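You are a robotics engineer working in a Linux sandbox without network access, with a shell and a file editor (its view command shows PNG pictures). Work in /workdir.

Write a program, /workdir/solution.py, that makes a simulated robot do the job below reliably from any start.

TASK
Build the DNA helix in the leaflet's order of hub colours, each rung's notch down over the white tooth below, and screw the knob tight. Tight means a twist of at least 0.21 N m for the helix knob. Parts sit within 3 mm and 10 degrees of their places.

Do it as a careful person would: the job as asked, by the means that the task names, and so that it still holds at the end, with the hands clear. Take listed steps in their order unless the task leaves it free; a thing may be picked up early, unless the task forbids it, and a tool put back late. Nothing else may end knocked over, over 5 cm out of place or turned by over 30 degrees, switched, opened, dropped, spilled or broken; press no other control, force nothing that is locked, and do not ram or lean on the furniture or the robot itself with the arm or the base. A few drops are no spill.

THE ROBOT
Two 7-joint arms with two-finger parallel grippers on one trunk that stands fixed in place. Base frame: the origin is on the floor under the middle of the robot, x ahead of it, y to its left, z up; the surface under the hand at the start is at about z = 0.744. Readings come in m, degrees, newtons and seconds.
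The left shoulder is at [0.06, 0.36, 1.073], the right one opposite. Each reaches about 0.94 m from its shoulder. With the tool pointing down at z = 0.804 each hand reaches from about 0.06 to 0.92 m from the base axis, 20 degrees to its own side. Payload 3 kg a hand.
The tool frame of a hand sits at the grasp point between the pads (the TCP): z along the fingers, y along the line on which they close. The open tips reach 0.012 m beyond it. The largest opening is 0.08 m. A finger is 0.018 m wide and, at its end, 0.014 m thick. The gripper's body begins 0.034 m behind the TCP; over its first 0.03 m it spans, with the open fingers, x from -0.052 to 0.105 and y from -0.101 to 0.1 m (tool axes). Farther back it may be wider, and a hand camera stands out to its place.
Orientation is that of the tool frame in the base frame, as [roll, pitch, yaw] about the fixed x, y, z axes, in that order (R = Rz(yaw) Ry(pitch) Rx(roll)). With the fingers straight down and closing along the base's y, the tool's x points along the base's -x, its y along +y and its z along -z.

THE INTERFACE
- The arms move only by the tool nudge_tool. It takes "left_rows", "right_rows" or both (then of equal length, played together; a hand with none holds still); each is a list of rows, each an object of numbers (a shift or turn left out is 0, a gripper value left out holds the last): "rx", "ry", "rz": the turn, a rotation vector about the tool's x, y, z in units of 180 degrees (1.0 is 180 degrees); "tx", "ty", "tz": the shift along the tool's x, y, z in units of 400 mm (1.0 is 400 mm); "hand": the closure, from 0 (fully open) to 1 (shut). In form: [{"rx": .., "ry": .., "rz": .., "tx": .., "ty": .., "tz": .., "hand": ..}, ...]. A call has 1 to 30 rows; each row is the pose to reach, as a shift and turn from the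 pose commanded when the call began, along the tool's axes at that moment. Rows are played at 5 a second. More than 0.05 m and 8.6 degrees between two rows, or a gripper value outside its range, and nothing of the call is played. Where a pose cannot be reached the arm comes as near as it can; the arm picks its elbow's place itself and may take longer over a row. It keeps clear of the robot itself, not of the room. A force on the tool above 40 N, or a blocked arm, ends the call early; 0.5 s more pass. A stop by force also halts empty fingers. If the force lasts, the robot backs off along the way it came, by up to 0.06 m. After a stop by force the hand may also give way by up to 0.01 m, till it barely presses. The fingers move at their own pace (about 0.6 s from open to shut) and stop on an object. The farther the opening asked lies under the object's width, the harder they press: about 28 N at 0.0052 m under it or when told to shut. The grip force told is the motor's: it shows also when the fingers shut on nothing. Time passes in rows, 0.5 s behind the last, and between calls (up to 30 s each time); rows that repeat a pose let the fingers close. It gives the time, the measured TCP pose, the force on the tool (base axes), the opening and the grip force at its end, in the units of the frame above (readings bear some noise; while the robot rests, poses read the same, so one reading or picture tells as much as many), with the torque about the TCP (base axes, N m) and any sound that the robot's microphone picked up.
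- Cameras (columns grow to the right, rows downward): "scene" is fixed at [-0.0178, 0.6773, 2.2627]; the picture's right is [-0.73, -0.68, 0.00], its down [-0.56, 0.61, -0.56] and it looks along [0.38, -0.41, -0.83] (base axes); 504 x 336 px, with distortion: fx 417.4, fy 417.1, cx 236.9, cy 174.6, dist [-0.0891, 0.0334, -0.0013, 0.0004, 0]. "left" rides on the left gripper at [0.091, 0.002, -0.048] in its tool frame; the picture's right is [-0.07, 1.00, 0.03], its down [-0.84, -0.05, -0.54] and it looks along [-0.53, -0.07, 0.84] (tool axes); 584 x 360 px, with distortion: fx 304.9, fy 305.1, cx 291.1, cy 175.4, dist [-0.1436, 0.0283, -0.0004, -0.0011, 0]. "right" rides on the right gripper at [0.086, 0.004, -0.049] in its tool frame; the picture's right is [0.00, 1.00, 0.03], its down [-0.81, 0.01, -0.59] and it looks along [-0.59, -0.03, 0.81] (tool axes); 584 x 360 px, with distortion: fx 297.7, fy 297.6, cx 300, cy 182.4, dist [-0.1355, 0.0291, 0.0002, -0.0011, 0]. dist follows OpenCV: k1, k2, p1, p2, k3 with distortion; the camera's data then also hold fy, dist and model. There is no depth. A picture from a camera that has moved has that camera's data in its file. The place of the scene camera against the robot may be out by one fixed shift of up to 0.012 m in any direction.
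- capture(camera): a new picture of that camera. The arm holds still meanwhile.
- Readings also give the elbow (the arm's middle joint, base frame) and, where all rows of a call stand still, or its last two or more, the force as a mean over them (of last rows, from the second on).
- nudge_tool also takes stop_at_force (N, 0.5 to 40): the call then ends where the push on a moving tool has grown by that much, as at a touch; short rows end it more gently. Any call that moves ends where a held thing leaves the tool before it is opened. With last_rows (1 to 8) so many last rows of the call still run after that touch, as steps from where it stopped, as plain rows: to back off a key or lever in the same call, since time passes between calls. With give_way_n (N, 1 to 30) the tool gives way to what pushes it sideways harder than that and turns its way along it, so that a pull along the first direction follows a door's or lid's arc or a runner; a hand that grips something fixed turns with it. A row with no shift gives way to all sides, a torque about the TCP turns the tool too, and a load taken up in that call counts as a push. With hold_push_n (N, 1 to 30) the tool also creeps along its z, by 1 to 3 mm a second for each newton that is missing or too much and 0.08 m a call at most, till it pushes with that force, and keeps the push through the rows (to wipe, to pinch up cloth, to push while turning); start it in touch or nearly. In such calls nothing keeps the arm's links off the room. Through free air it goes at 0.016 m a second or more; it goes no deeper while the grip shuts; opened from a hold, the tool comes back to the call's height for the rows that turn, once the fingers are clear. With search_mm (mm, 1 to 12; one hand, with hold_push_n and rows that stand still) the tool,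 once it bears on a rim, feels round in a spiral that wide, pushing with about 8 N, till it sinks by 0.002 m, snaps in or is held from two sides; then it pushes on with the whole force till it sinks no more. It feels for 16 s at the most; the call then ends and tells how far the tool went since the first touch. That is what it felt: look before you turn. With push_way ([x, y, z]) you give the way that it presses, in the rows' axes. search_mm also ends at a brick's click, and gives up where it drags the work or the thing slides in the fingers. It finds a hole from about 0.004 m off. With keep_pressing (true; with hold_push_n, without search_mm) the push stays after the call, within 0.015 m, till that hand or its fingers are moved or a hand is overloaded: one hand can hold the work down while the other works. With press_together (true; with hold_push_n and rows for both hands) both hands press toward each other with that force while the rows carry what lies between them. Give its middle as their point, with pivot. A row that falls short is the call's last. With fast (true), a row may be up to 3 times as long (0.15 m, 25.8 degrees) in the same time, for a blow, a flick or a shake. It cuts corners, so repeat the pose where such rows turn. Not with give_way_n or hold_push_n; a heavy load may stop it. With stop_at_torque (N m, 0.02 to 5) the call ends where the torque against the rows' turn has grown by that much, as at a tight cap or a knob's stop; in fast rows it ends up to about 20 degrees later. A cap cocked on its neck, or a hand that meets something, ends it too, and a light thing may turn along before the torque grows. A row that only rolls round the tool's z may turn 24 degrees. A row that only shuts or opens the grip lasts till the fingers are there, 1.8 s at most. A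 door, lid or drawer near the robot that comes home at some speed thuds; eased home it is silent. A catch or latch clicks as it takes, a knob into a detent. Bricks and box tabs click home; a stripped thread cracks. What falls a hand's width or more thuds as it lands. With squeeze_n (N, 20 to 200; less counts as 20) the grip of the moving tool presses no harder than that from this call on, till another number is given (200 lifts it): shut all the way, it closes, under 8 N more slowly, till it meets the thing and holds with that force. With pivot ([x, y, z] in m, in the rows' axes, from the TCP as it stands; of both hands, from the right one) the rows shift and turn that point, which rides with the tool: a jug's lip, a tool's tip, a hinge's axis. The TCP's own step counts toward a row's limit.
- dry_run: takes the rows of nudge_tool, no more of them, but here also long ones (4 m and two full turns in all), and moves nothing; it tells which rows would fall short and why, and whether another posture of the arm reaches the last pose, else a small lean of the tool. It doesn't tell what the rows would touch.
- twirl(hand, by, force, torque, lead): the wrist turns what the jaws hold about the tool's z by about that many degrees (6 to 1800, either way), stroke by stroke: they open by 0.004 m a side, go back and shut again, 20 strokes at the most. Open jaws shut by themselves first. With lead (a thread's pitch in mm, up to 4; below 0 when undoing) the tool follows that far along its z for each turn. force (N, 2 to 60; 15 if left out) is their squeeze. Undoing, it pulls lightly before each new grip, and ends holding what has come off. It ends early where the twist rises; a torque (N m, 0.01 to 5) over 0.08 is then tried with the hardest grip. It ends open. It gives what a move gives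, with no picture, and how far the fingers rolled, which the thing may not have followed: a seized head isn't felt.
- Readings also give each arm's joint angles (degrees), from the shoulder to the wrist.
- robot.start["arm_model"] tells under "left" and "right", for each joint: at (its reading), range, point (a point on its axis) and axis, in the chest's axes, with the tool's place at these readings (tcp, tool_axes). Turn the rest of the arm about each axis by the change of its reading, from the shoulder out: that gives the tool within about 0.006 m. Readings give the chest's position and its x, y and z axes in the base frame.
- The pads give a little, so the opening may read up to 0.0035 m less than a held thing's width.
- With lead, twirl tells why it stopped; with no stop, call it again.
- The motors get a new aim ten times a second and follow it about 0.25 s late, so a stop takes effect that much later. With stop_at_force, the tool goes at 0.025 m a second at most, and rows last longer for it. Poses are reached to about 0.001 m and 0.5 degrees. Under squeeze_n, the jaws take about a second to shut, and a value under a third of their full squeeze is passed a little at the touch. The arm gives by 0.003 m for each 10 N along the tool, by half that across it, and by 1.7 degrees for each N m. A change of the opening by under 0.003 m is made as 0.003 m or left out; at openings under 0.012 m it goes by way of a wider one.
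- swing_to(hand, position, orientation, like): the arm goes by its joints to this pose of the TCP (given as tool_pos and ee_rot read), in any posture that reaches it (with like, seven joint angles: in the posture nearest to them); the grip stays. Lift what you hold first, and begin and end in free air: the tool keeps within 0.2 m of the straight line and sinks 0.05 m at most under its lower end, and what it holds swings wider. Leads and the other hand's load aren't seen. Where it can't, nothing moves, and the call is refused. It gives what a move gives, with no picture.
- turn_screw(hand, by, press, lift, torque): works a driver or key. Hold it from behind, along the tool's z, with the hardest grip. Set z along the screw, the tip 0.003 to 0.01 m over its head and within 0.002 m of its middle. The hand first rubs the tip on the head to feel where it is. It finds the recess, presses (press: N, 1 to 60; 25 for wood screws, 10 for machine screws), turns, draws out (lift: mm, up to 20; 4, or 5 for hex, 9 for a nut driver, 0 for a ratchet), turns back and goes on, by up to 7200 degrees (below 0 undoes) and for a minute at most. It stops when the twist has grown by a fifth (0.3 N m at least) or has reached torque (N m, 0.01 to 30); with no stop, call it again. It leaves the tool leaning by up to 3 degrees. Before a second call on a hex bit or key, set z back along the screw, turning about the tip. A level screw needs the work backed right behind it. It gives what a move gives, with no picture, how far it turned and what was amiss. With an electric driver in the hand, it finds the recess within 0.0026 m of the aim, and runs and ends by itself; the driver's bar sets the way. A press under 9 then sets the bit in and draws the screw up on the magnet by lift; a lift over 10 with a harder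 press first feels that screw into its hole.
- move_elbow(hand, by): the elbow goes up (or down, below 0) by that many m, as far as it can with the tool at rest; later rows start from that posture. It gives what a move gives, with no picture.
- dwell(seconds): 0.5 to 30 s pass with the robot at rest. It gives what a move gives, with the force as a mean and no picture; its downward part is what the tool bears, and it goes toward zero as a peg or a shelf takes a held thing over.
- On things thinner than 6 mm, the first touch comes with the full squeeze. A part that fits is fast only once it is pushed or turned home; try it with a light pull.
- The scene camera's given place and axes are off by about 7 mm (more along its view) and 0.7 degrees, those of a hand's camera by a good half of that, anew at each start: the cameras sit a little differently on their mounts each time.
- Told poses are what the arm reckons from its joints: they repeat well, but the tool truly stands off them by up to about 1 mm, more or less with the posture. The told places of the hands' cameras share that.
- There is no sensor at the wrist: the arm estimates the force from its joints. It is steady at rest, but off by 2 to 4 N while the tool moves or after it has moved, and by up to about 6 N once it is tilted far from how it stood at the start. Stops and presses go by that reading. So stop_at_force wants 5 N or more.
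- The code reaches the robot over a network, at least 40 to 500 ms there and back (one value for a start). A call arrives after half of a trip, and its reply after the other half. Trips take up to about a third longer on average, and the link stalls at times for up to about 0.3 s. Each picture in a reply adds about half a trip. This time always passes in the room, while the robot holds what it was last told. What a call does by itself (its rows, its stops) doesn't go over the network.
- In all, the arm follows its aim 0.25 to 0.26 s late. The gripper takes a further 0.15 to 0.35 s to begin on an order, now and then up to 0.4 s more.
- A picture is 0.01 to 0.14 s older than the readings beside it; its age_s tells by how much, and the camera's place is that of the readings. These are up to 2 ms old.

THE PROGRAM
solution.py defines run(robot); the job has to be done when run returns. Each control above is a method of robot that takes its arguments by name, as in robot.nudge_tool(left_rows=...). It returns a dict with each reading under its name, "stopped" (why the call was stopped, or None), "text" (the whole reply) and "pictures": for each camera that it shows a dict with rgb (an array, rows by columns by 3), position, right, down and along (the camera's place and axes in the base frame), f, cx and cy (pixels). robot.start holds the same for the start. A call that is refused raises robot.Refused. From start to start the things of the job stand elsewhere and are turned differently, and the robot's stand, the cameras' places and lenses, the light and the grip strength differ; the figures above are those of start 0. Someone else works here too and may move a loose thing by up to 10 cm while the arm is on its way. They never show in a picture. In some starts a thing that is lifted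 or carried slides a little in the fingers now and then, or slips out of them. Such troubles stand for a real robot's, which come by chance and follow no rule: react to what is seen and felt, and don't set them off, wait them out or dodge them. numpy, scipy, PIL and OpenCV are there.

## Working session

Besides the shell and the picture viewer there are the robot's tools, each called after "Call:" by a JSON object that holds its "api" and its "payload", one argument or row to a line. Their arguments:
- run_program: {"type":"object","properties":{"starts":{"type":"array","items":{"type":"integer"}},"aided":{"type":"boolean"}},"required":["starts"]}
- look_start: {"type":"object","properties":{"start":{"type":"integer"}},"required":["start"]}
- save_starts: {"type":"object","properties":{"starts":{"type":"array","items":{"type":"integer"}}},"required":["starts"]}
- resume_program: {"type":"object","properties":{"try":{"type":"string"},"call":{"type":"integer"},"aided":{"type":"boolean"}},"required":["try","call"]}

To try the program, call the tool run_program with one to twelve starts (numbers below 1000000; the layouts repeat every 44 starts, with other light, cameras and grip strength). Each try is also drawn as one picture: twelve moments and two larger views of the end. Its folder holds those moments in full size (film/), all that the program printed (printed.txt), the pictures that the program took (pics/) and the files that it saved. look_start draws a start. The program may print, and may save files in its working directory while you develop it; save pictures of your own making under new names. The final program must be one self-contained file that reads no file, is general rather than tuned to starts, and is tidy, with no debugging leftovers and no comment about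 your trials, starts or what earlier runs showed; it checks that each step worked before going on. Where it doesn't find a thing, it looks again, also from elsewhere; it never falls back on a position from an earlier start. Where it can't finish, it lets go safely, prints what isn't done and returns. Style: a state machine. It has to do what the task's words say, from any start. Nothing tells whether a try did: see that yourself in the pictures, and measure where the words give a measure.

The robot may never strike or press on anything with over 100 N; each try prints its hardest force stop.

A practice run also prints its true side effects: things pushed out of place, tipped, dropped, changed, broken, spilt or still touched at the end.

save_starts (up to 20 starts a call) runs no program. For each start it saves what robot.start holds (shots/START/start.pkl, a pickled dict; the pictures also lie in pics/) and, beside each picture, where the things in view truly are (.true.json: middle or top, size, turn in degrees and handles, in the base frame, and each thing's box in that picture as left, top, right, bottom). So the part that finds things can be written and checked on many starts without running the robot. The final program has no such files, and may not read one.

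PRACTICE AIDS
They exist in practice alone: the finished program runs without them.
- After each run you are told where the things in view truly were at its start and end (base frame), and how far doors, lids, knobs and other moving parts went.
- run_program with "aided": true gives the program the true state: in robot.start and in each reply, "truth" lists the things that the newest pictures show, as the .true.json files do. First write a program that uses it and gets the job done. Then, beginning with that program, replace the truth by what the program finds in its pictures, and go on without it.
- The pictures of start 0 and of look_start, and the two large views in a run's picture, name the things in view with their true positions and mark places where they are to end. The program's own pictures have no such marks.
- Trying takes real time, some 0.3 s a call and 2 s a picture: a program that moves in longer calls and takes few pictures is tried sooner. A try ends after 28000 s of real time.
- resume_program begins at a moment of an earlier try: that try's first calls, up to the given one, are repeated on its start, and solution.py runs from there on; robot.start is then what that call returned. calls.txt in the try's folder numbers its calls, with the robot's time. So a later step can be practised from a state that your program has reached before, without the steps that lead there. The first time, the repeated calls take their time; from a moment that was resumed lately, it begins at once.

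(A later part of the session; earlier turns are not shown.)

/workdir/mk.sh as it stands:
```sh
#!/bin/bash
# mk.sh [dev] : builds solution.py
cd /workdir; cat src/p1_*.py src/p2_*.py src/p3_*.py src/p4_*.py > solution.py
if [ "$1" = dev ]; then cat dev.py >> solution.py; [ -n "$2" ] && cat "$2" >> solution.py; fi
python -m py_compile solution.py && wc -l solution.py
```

View /workdir/tmp/firstlast.png

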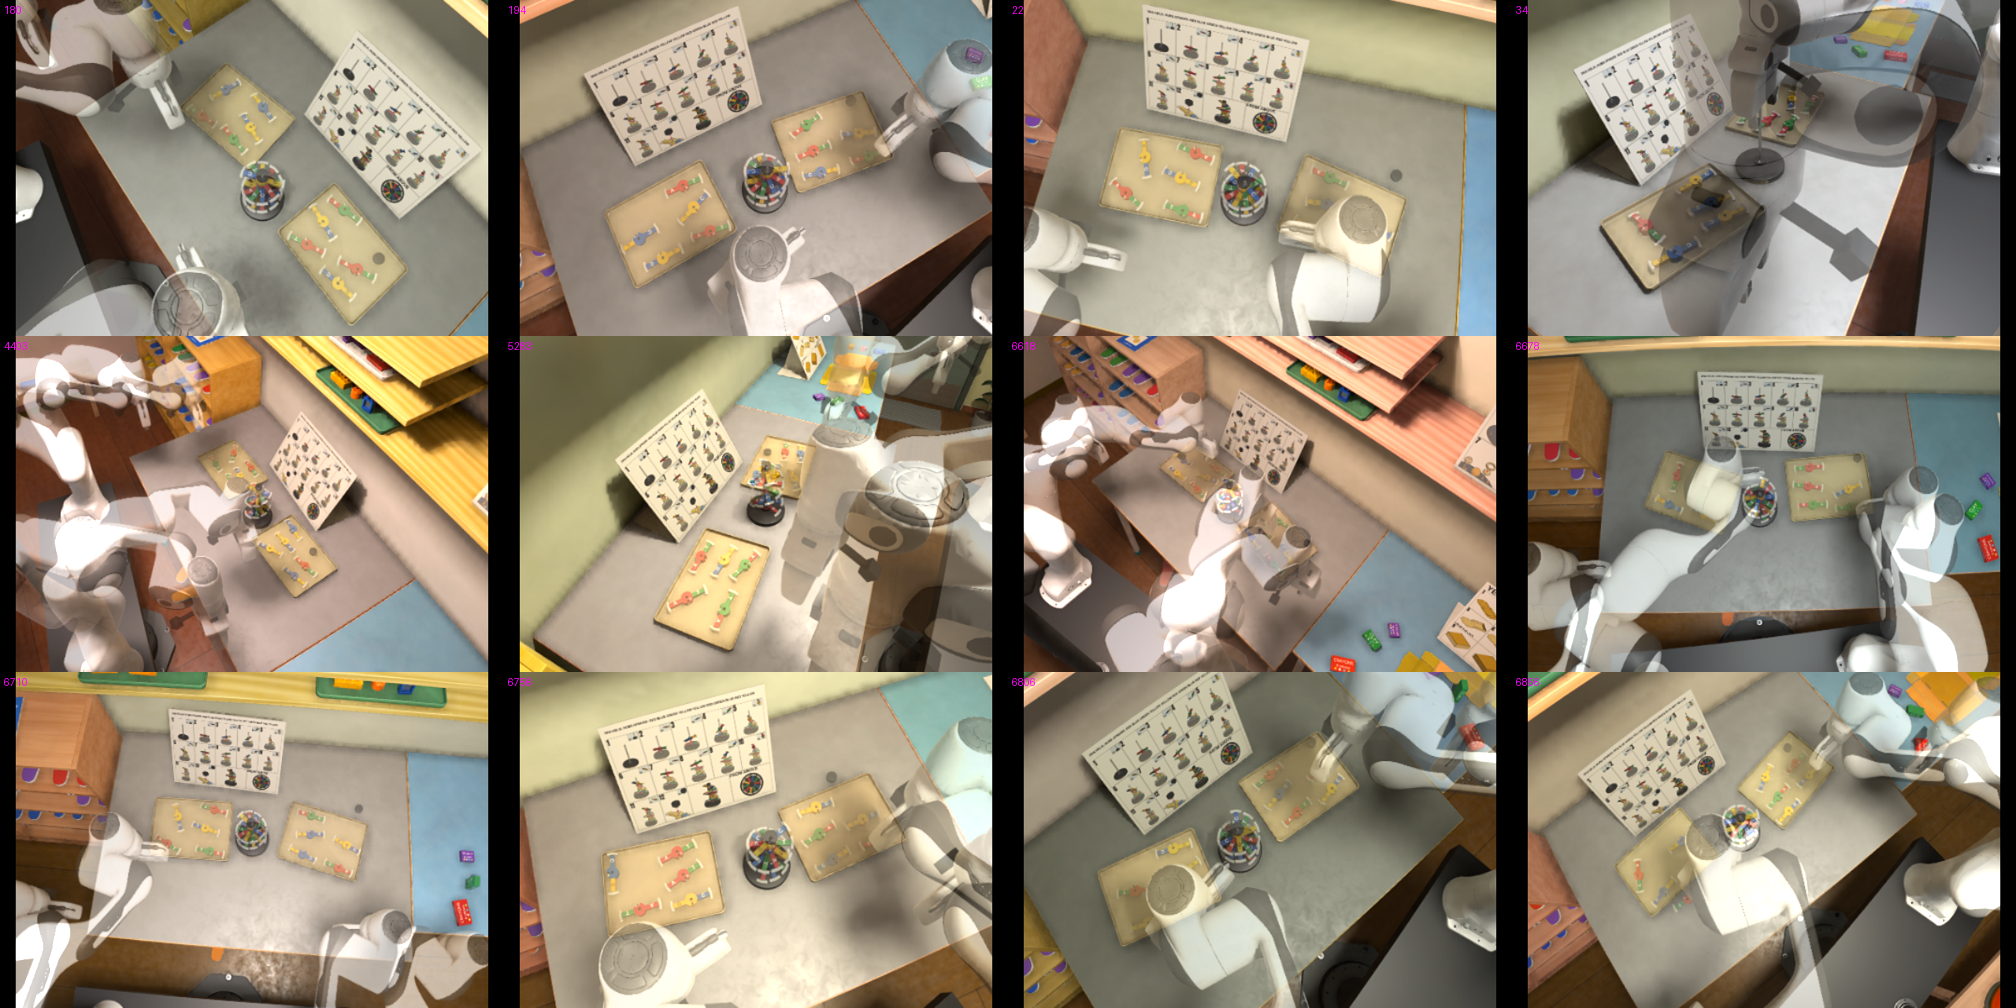

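```bash
cd /workdir && cat src/p2_vision.py | head -420
```

```text
# ---------------------------------------------------------------------------- shapes
# A part is convex. Its tone names what marks it out in a picture; without one it only hides.
Part = namedtuple("Part", "points tone")


def drum(radius, low, high, tone=None):
    ring = heading(np.arange(0.0, 360.0, 6.0)) * radius
    return Part(np.vstack([ring + UP * low, ring + UP * high]), tone)


def block(xs, ys, zs, tone=None):
    return Part(np.array(list(product(xs, ys, zs)), float), tone)


@lru_cache
def rung_parts(colour):
    """The hub, the two bars, the two caps, the hub's top face and hole, the tooth and the notch."""
    across, heights = (-BAR_HALF, BAR_HALF), (BAR_LOW, BAR_HIGH)
    tooth = drum(0.003, HUB_HEIGHT, HUB_HEIGHT + TOOTH_HEIGHT).points
    return [drum(HUB_RADIUS, 0.0, HUB_HEIGHT, colour),
            block((-BAR_END, -BAR_ROOT), across, heights, colour),
            block((BAR_ROOT, BAR_END), across, heights, PARTNER[colour]),
            *(block((side * BAR_END, side * RUNG_HALF), (-CAP_HALF, CAP_HALF), (0.001, 0.014))
              for side in (-1, 1)),
            drum(HUB_RADIUS, HUB_HEIGHT, HUB_HEIGHT, "any"),
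            drum(HOLE_RADIUS, HUB_HEIGHT, HUB_HEIGHT, "dark"),
            Part(tooth + heading(NOTCH + TWIST) * TOOTH_ORBIT, None),
            block((-0.004, 0.004), (-HUB_RADIUS, -0.012), (0.0, HUB_HEIGHT))]


BASE_PARTS = [drum(BASE_RADIUS, 0.0, BASE_HEIGHT, "black")]
ROD_PARTS = [drum(ROD_RADIUS, COLLAR_TOP, ROD_TOP, "any")]
STAND_PARTS = BASE_PARTS + ROD_PARTS + [drum(HUB_RADIUS, COLLAR_TOP, COLLAR_TOP, "any")]
KNOB_PARTS = [drum(HEAD_RADIUS, STEM_HEIGHT, KNOB_HEIGHT - 0.001, "black"),
              drum(STEM_RADIUS, 0.0, STEM_HEIGHT, "black")]
TRAY_PARTS = [block((-TRAY_HALF[0], TRAY_HALF[0]), (-TRAY_HALF[1], TRAY_HALF[1]),
                    (0.0, TRAY_RIM), "tan")]


def parts_of(thing):
    """The thing's parts in the level frame at its place."""
    if thing.colour:
        return rung_parts(thing.colour)
    rest = Thing(np.zeros(3), lean=thing.lean).frame
    return [Part(rest(part.points), part.tone) for part in KNOB_PARTS]


def finger_parts(opening, margin):
    """The two fingers in the tool's frame."""
    inner = opening / 2 - margin
    tips = block((-0.009 - margin, 0.009 + margin), (inner, inner + 0.014 + 2 * margin),
                 (0.012 + margin,)).points
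    roots = block((-0.012 - margin, 0.012 + margin), (inner, inner + 0.03 + 2 * margin),
                  (-0.04,)).points
    return [Part(np.vstack([tips, roots]) * (1, side, 1), None) for side in (-1, 1)]


def moved(parts, frame):
    """The parts as mere screens, put in this frame."""
    return [Part(frame(part.points), None) for part in parts]


# ---------------------------------------------------------------------------- pictures
def told_frame(picture):
    axes = np.array([picture["right"], picture["down"], picture["along"]], float).T
    return Frame(Rotation.from_matrix(axes).as_matrix(), np.array(picture["position"], float))


class View:
    """A picture with the place of its camera. What the screens hide reads as NaN."""

    def __init__(self, picture, frame, cast, screens=()):
        self.picture, self.frame, self.cast = picture, frame, cast
        self.focal = np.array([picture["f"], picture.get("fy", picture["f"])])
        self.centre = np.array([picture["cx"], picture["cy"]])
        self.dist = np.array(picture.get("dist", np.zeros(5)), float)
        self.blind = np.zeros(picture["rgb"].shape[:2], np.uint8)
        for screen in screens:
            hull = cv2.convexHull(np.round(self.project(screen.points)).astype(np.int32))
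            cv2.fillConvexPoly(self.blind, hull, 1)

    @property
    def rgb(self):
        return (self.picture["rgb"] / self.cast).astype(np.float32)

    def project(self, points, frame=None):
        local = (frame or self.frame).inverse()(points)
        depth = np.maximum(local[..., 2], 0.01)
        x, y = local[..., 0] / depth, local[..., 1] / depth
        k1, k2, p1, p2, k3 = self.dist
        r2 = np.minimum(x * x + y * y, 3.0)
        gain = 1 + r2 * (k1 + r2 * (k2 + r2 * k3))
        bent = np.stack([x * (gain + 2 * p1 * y) + p2 * (r2 + 2 * x * x),
                         y * (gain + 2 * p2 * x) + p1 * (r2 + 2 * y * y)], axis=-1)
        return np.clip(bent * self.focal + self.centre, -1e4, 1e4)

    @cached_property
    def tones(self):
        """For each tone a picture that rises by about 1 from the background to the thing."""
        smooth = cv2.GaussianBlur(self.rgb, (0, 0), 0.6)
        smooth[self.blind > 0] = np.nan
        total = smooth.sum(axis=2) + 15.0
        red, green, blue = np.moveaxis(smooth, 2, 0) / total
        chroma = (red - green) / np.sqrt(2) + 1j * (red + green - 2 * blue) / np.sqrt(6)
        tones = {"dark": -2.0 * np.log(total), "vivid": np.abs(chroma) / 0.25}
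        for colour, (hue, span, depth) in PAINTS.items():
            tint = chroma * np.exp(-1j * np.radians(hue)) / depth
            off_hue = np.abs(tint.imag) / np.tan(np.radians(span))
            tones[colour] = np.clip(tint.real - off_hue, 0, None)
        tan = (chroma * np.exp(-1j * np.radians(TRAY_HUE))).real
        tones["tan"] = np.clip(tan, 0.0, 0.07) / 0.05
        tones["black"] = tones["dark"] - 0.4 * tones["tan"]
        tones["any"] = np.dstack([tones["dark"], 4 * chroma.real, 4 * chroma.imag])
        return {name: layer.astype(np.float32) for name, layer in tones.items()}

    def read(self, tone, pixels):
        pixels = pixels.astype(np.float32)
        return cv2.remap(self.tones[tone], pixels[..., 0], pixels[..., 1], cv2.INTER_LINEAR,
                         borderValue=np.nan)

    def sample(self, tone, points):
        return self.read(tone, self.project(points))

    def paint(self, colour, points):
        """From 0 to 1, how surely each point shows in this colour."""
        return np.clip((self.sample(colour, points) - 0.4) / 0.2, 0.0, 1.0)


def level_grid(middle, half_x, half_y, step):
    """Points of a level patch, rows along x and columns along y."""
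    xs, ys = np.meshgrid(np.arange(-half_x, half_x, step), np.arange(-half_y, half_y, step),
                         indexing="ij")
    return middle + np.stack([xs, ys, np.zeros_like(xs)], axis=-1)


def colour_cast(views, grid):
    """The tint of the grey table, which is the least warm of the large things in this patch."""
    rgb = np.array([cv2.remap(cv2.blur(view.rgb, (7, 7)), view.project(grid).astype(np.float32),
                              None, cv2.INTER_NEAREST) for view in views])
    rgb = rgb[np.isfinite([view.sample("dark", grid) for view in views]) & (rgb.min(axis=3) > 30)]
    tints = rgb / rgb.mean(axis=1, keepdims=True)
    by_warmth = tints[np.argsort(tints[:, 0] - tints[:, 2])]
    cast = np.median(by_warmth[len(tints) // 5:len(tints) * 3 // 10], axis=0)
    for _ in range(5):
        cast = tints[np.linalg.norm(tints - cast, axis=1) < 0.06].mean(axis=0)
    return cast


def mean_seen(layers, least=1):
    """The mean of the layers without what is hidden, made up with zeros to this many."""
    return np.nansum(layers, axis=0) / np.maximum(np.isfinite(layers).sum(axis=0), least)


def peaks(score, floor, apart):
    """Indices of the local maxima above the floor, best first."""
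    crest = cv2.dilate(score, np.ones((apart, apart), np.uint8))
    found = np.argwhere((score >= crest) & (score > floor))
    return sorted(map(tuple, found), key=lambda index: -score[index])


# ---------------------------------------------------------------------------- outline fitting
SWELL = 0.6
LONG_REACHES = (7, 5, 3, 2, 1.5)
Fit = namedtuple("Fit", "frame support seen")


def outline(view, frame, parts, screens):
    """Yields tone, points (in the thing's frame) and outward picture normals along the parts'
    outlines, without the stretches that lie behind another part, merge with one of the same
    tone, or meet a screen. A flat part is a marking on top, which hides nothing."""
    solids = [frame(part.points) for part in parts] + [screen.points for screen in screens]
    tones = [part.tone for part in parts] + [None] * len(screens)
    marking = [np.ptp(part.points[:, 2]) == 0 for part in parts] + [False] * len(screens)
    depths = [np.linalg.norm(points.mean(axis=0) - view.frame.p) for points in solids[:len(parts)]]
    depths += [0.0] * len(screens)
    flats = [view.project(points) for points in solids]
    rings = [cv2.convexHull(flat.astype(np.float32), returnPoints=False)[:, 0] for flat in flats]
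    walls = []
    for flat, ring in zip(flats, rings):
        sides = np.roll(flat[ring], -1, axis=0) - flat[ring]
        lengths = np.linalg.norm(sides, axis=1) + 1e-9
        walls.append((flat[ring], sides[:, ::-1] * (1, -1) / lengths[:, None], lengths))
    for index, part in enumerate(parts):
        if part.tone is None:
            continue
        _, normals, lengths = walls[index]
        ends = np.cumsum(lengths)
        marks = np.linspace(0.0, ends[-1], int(np.clip(ends[-1] / 2, 8, 400)), endpoint=False)
        side = np.searchsorted(ends, marks, side="right")
        corners = part.points[rings[index]]
        left = ((ends[side] - marks) / lengths[side])[:, None]
        points = corners[side] * left + np.roll(corners, -1, axis=0)[side] * (1 - left)
        pixels = view.project(frame(points))
        depth = np.linalg.norm(frame(points) - view.frame.p, axis=1)
        free = np.ones(len(points), bool)
        for other, (starts, outward, _) in enumerate(walls):
            if other == index or marking[other] or marking[index] and tones[other]:
                continue
            outside = np.max(pixels @ outward.T - np.sum(starts * outward, axis=1), axis=1)
            if tones[other] == part.tone or marking[index] or other >= len(parts):
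                free &= outside > 1.0
            else:
                free &= (outside > -2.0) | (depth < depths[other])
        if free.any():
            yield part.tone, points[free], normals[side][free]


def edges(view, tone, pixels, normals, reach):
    """Where the tone falls off along each normal: the offset in pixels, whether there is such
    an edge, and whether the place shows in the picture at all."""
    steps = np.arange(-reach - 1.5, reach + 1.6, 0.5)
    profile = view.read(tone, pixels[:, None] + steps[:, None] * normals[:, None])
    fall = profile[:, :-4] - profile[:, 4:]
    if tone == "any":
        fall = np.linalg.norm(fall, axis=2)
    visible = np.isfinite(fall).all(axis=1)
    fall = np.nan_to_num(fall)
    steps = steps[2:-2]
    crest = (fall[:, 1:-1] >= fall[:, :-2]) & (fall[:, 1:-1] > fall[:, 2:])
    merit = crest * fall[:, 1:-1] * np.exp(-0.5 * (steps[1:-1] / reach) ** 2)
    best = np.argmax(merit, axis=1)
    before, peak, after = (fall[np.arange(len(fall)), best + shift] for shift in range(3))
    bend = np.maximum(2 * peak - before - after, 1e-6)
    offset = steps[best + 1] + 0.25 * np.clip((after - before) / bend, -1, 1)
    return offset, visible & (merit.max(axis=1) > 0.12), visible


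def nudged(frame, change):
    """The frame after a small shift (m) and turn (degrees) along its own x, y, z."""
    return frame @ placed(change[:3], change[5], change[4], change[3])


def fit_outline(views, parts, frame, spread, screens=(), reaches=(5, 3, 2, 1.5, 1.5)):
    """Moves the frame till the parts' outlines lie on the edges in the views. The spread says
    how far it may be off along and about its x, y and z. Blur makes a thing look a little larger
    or smaller all round, which is fitted too. Support is the share of the outline in view that
    found its edge."""
    spread = np.append(spread, SWELL)
    change = np.zeros(7)
    support = seen = 0
    for reach in reaches:
        now = nudged(frame, change * spread)
        probes = [nudged(frame, (change + 0.01 * axis) * spread) for axis in np.eye(6, 7)]
        slopes, offsets, seen = [np.zeros((0, 7))], [np.zeros(0)], 0
        for view in views:
            for tone, points, normals in outline(view, now, parts, screens):
                pixels = view.project(now(points))
                offset, found, visible = edges(view, tone, pixels + normals * SWELL * change[6],
                                               normals, reach)
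                slope = [np.sum((view.project(probe(points)) - pixels) * normals, axis=1) / 0.01
                         for probe in probes] + [np.full(len(points), SWELL)]
                slopes.append(np.transpose(slope)[found])
                offsets.append(offset[found])
                seen += int(visible.sum())
        slopes, offsets = np.vstack(slopes), np.concatenate(offsets)
        step = np.zeros(7)
        for width in (reach, reach / 2, reach / 3, reach / 3):
            weights = 0.5 / (1 + ((offsets - slopes @ step) / width) ** 2) ** 2
            weighted = slopes.T * weights
            step = np.linalg.solve(weighted @ slopes + np.eye(7), weighted @ offsets - change)
        change += step
        support = np.sum(np.abs(offsets - slopes @ step) < 1.0) / max(seen, 1)
    return Fit(nudged(frame, change * spread), support, seen)


def fit_thing(views, parts, frame, spread, screens=()):
    """The bars pin a rung down except along their length, so several places are tried."""
    fits = [fit_outline(views, parts, frame @ placed((slide, 0.0, 0.0)), spread, screens)
            for slide in (0.0, 0.005, -0.005)]
    return max(fits, key=lambda fit: fit.support)


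def flat_spread(shift, turn):
    return (shift, shift, 0.0, 0.0, 0.0, turn)


def upright(frame, colour=""):
    return Thing(frame.p, bearing(frame.R[:, 0]), colour)


# ---------------------------------------------------------------------------- finding things
YAWS = np.arange(0.0, 360.0, 4.0)


def bar_match(views, hub, colour):
    """For each of the YAWS, from 0 to 1, how well a rung's two bars show around this point."""
    spokes = heading(YAWS)[:, None] * np.linspace(0.021, 0.044, 8)[:, None]
    own, other = (
        mean_seen(np.hstack([view.paint(tone, hub + side * spokes) for view in views]).T, 8)
        for tone, side in ((colour, -1), (PARTNER[colour], 1)))
    return gaussian_filter1d(np.sqrt(own * other), 1.5, mode="wrap")


def find_rungs(view, middle, half_x, half_y, ground, support=0.5):
    """The rungs within this patch, taken to lie flat; ground(p) is the floor's point under p."""
    grid = level_grid(middle + UP * BAR_HIGH, half_x, half_y, 0.002)
    disc = cv2.getStructuringElement(cv2.MORPH_ELLIPSE, (15, 15)).astype(np.float32)
    hints = []
    for colour in PAINTS:
        filled = cv2.filter2D(np.nan_to_num(view.paint(colour, grid)), -1, disc / disc.sum())
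        for index in peaks(cv2.GaussianBlur(filled, (0, 0), 1.0), 0.55, 9):
            bars = bar_match([view], grid[index], colour)
            if bars.max() > 0.35:
                hints.append((bars.max() + filled[index], colour,
                              placed(ground(grid[index]), YAWS[np.argmax(bars)])))
    rungs = []
    for _, colour, frame in sorted(hints, key=lambda hint: -hint[0]):
        fit = fit_thing([view], rung_parts(colour), frame @ placed((0.003, 0.0, 0.0)),
                        flat_spread(0.005, 8.0))
        rung = upright(fit.frame, colour)
        if fit.support > support and not any(map(rung.is_like, rungs)):
            rungs.append(rung)
    return rungs


def lettering(views, rung):
    """Above zero if the views show white letters on the side taken for the rung's top, and
    none on the other side."""
    frame, evidence = rung.frame, 0.0
    for view in views:
        facing = unit(view.frame.p - frame.p) @ frame.R[:, 2]
        marks = []
        for side, tone in ((-1, rung.colour), (1, PARTNER[rung.colour])):
            middle = np.array([side * 0.033, 0.0005, BAR_HIGH if facing > 0 else BAR_LOW])
            face = frame(level_grid(middle, 0.0115, 0.003, 0.001))
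            paint = np.mean(view.sample(tone, face) + view.sample("dark", face), axis=1)
            if tone != "yellow" and np.isfinite(paint).all():
                marks.append(min(paint[:5].max(), paint[-5:].max()) - paint[6:-6].min())
        evidence += (facing - np.clip(facing, -0.3, 0.3)) * (max(marks, default=0.6) - 0.6)
    return evidence


def rung_as_it_lies(views, hint):
    """(support, rung) at about the hint's place, however it leans or has rolled."""
    middles = np.array([level_grid(hint.middle + UP * rise, 0.018, 0.018, 0.003)
                        for rise in np.arange(0.0, 0.025, 0.004)]).reshape(-1, 1, 3)
    spine, best = np.linspace(0.017, 0.047, 8)[:, None], (-1.0,)
    stretches = ((hint.colour, -spine), (hint.colour, spine - 0.032), (PARTNER[hint.colour], spine))
    for yaw, lean in product(hint.yaw + np.arange(-12, 13, 4), np.arange(-25, 26, 5)):
        along = turned(yaw, lean)[:, 0]
        score = mean_seen([np.minimum(view.sample(tone, middles + along * stretch), 0.9).T
                           for view in views for tone, stretch in stretches]).mean(axis=0)
        best = max(best, (score.max(), yaw, lean, np.argmax(score)))
    _, yaw, lean, index = best
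    parts = [Part(part.points - UP * HUB_HEIGHT / 2, part.tone)
             for part in rung_parts(hint.colour)[:-2]]
    spread = (0.003, 0.003, 0.003, 15.0, 4.0, 4.0)
    fits = [fit_outline(views, parts, placed(middles[index, 0], yaw, lean, roll), spread,
                        reaches=LONG_REACHES) for roll in range(-80, 81, 20)]
    fit = fit_outline(views, parts, max(fits, key=lambda fit: fit.support).frame, spread)
    yaw, lean, roll = Rotation.from_matrix(fit.frame.R).as_euler("ZYX", degrees=True)
    rung = Thing(hint.p, yaw, hint.colour, lean, roll).around(fit.frame.p)
    return fit.support, replace(rung, roll=wrap(roll + 180.0 * (lettering(views, rung) < 0)))


def fit_threaded(views, rung, foot):
    """The fit of a rung on the rod, which may be down at its place or up on the tooth."""
    rod = moved([drum(ROD_RADIUS, rung.p[2] - foot[2] + HUB_HEIGHT, ROD_TOP)], placed(foot))
    fits = [fit_outline(views, parts_of(rung), placed(rung.p + UP * lift, rung.yaw),
                        (0.0004, 0.0004, 0.003, 1.5, 1.5, 3.0), rod) for lift in (0.0, 0.0035)]
    return max(fits, key=lambda fit: fit.support)


def find_threaded(views, goal, foot):
    """The rung of the goal's colour that is on the rod at about its height, however turned."""
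    bars = bar_match(views, goal.p + UP * BAR_HIGH, goal.colour)
    top = goal.p + UP * HUB_HEIGHT + 0.011 * heading(YAWS)[None]
    hub = mean_seen(np.ravel([view.paint(goal.colour, top) for view in views]))
    fit = fit_threaded(views, replace(goal, yaw=YAWS[np.argmax(bars)]), foot)
    if bars.max() > 0.45 and hub > 0.5 and fit.support > 0.3:
        return upright(fit.frame, goal.colour)
    return None


def best_fitting(views, parts, hints, support):
    """Of the hints (score, place), the places where this round thing fits, the best first."""
    fits = [(score, fit_outline(views, parts, placed(place), flat_spread(0.005, 0.0),
                                reaches=LONG_REACHES)) for score, place in hints[:15]]
    fits.sort(key=lambda item: -item[0] * item[1].support ** 2)
    return [fit.frame.p for _, fit in fits if fit.support > support]


def find_stands(views, middle, half_x, half_y, stack):
    """Places of the stand, the likeliest first. It is known by the near half of its dark rim,
    which the stack (parts in the stand's frame) does not hide."""
    grid = level_grid(middle, half_x, half_y, 0.004)
    rims = []
    for view, way in product(views, heading(np.arange(0.0, 360.0, 15.0))):
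        inside, outside = (grid + UP * 0.6 * BASE_HEIGHT + way * (BASE_RADIUS + more)
                           for more in (-0.003, 0.011))
        rim = np.tanh(view.sample("black", inside) - view.sample("black", outside))
        rim -= view.sample("vivid", inside) > 0.5
        rims.append(np.where((view.frame.p - inside) @ way > -0.03, rim, np.nan))
    score = cv2.GaussianBlur(mean_seen(rims, 16), (0, 0), 0.8)
    hints = [(score[index], grid[index]) for index in peaks(score, 0.4, 15)]
    return best_fitting(views, BASE_PARTS + stack, hints, 0.15)


def find_knobs(views, middle, half_x, half_y, on_table, support):
    """Places of the knob, a dark spot with light on most sides, the likeliest first."""
    grid, lift = level_grid(middle, half_x, half_y, 0.003), UP * 0.7 * KNOB_HEIGHT
    disc = cv2.getStructuringElement(cv2.MORPH_ELLIPSE, (9, 9))
    scores = []
    for view in views:
        black = view.sample("black", grid + lift) - 3.0 * (view.sample("vivid", grid + lift) > 0.5)
        seen, total = (cv2.filter2D(np.float32(layer), -1, disc / disc.sum())
                       for layer in (np.isfinite(black), np.nan_to_num(black)))
        around = [view.sample("black", grid + lift + way * (KNOB_RADIUS + 0.01))
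                  for way in heading(np.arange(0.0, 360.0, 30.0))]
        contrast = total / np.where(seen > 0.6, seen, np.nan) - around
        scores.append(np.sort(contrast, axis=0)[2:7].mean(axis=0))
    score = cv2.GaussianBlur(mean_seen(scores), (0, 0), 1.0)
    hints = [(score[index], grid[index]) for index in peaks(score, 0.4, 9) if on_table(grid[index])]
    return best_fitting(views, KNOB_PARTS, hints, support)


def knob_as_it_lies(views, place):
    """(support, knob) at about this place: upright, on its head, on its rim or on its side."""
```

```bash
cd /workdir && ./mk.sh && awk 'length>100' solution.py | wc -l; grep -nE "pickle|open\(|truth|_T\[|TODO|debug" solution.py; python3 -m pyflakes solution.py 2>/dev/null; rm -rf tmp/src_v14; cp -r src tmp/src_v14; cp solution.py tmp/solution_v14.py; md5sum solution.py; ls runs | sed 's/.*start//' | sort -n | uniq | tail -5
```

```text
2460 solution.py
0
d8eb586b7fef5094f3d7c9d18e88de1b  solution.py
6678
6710
6756
6806
6856
```

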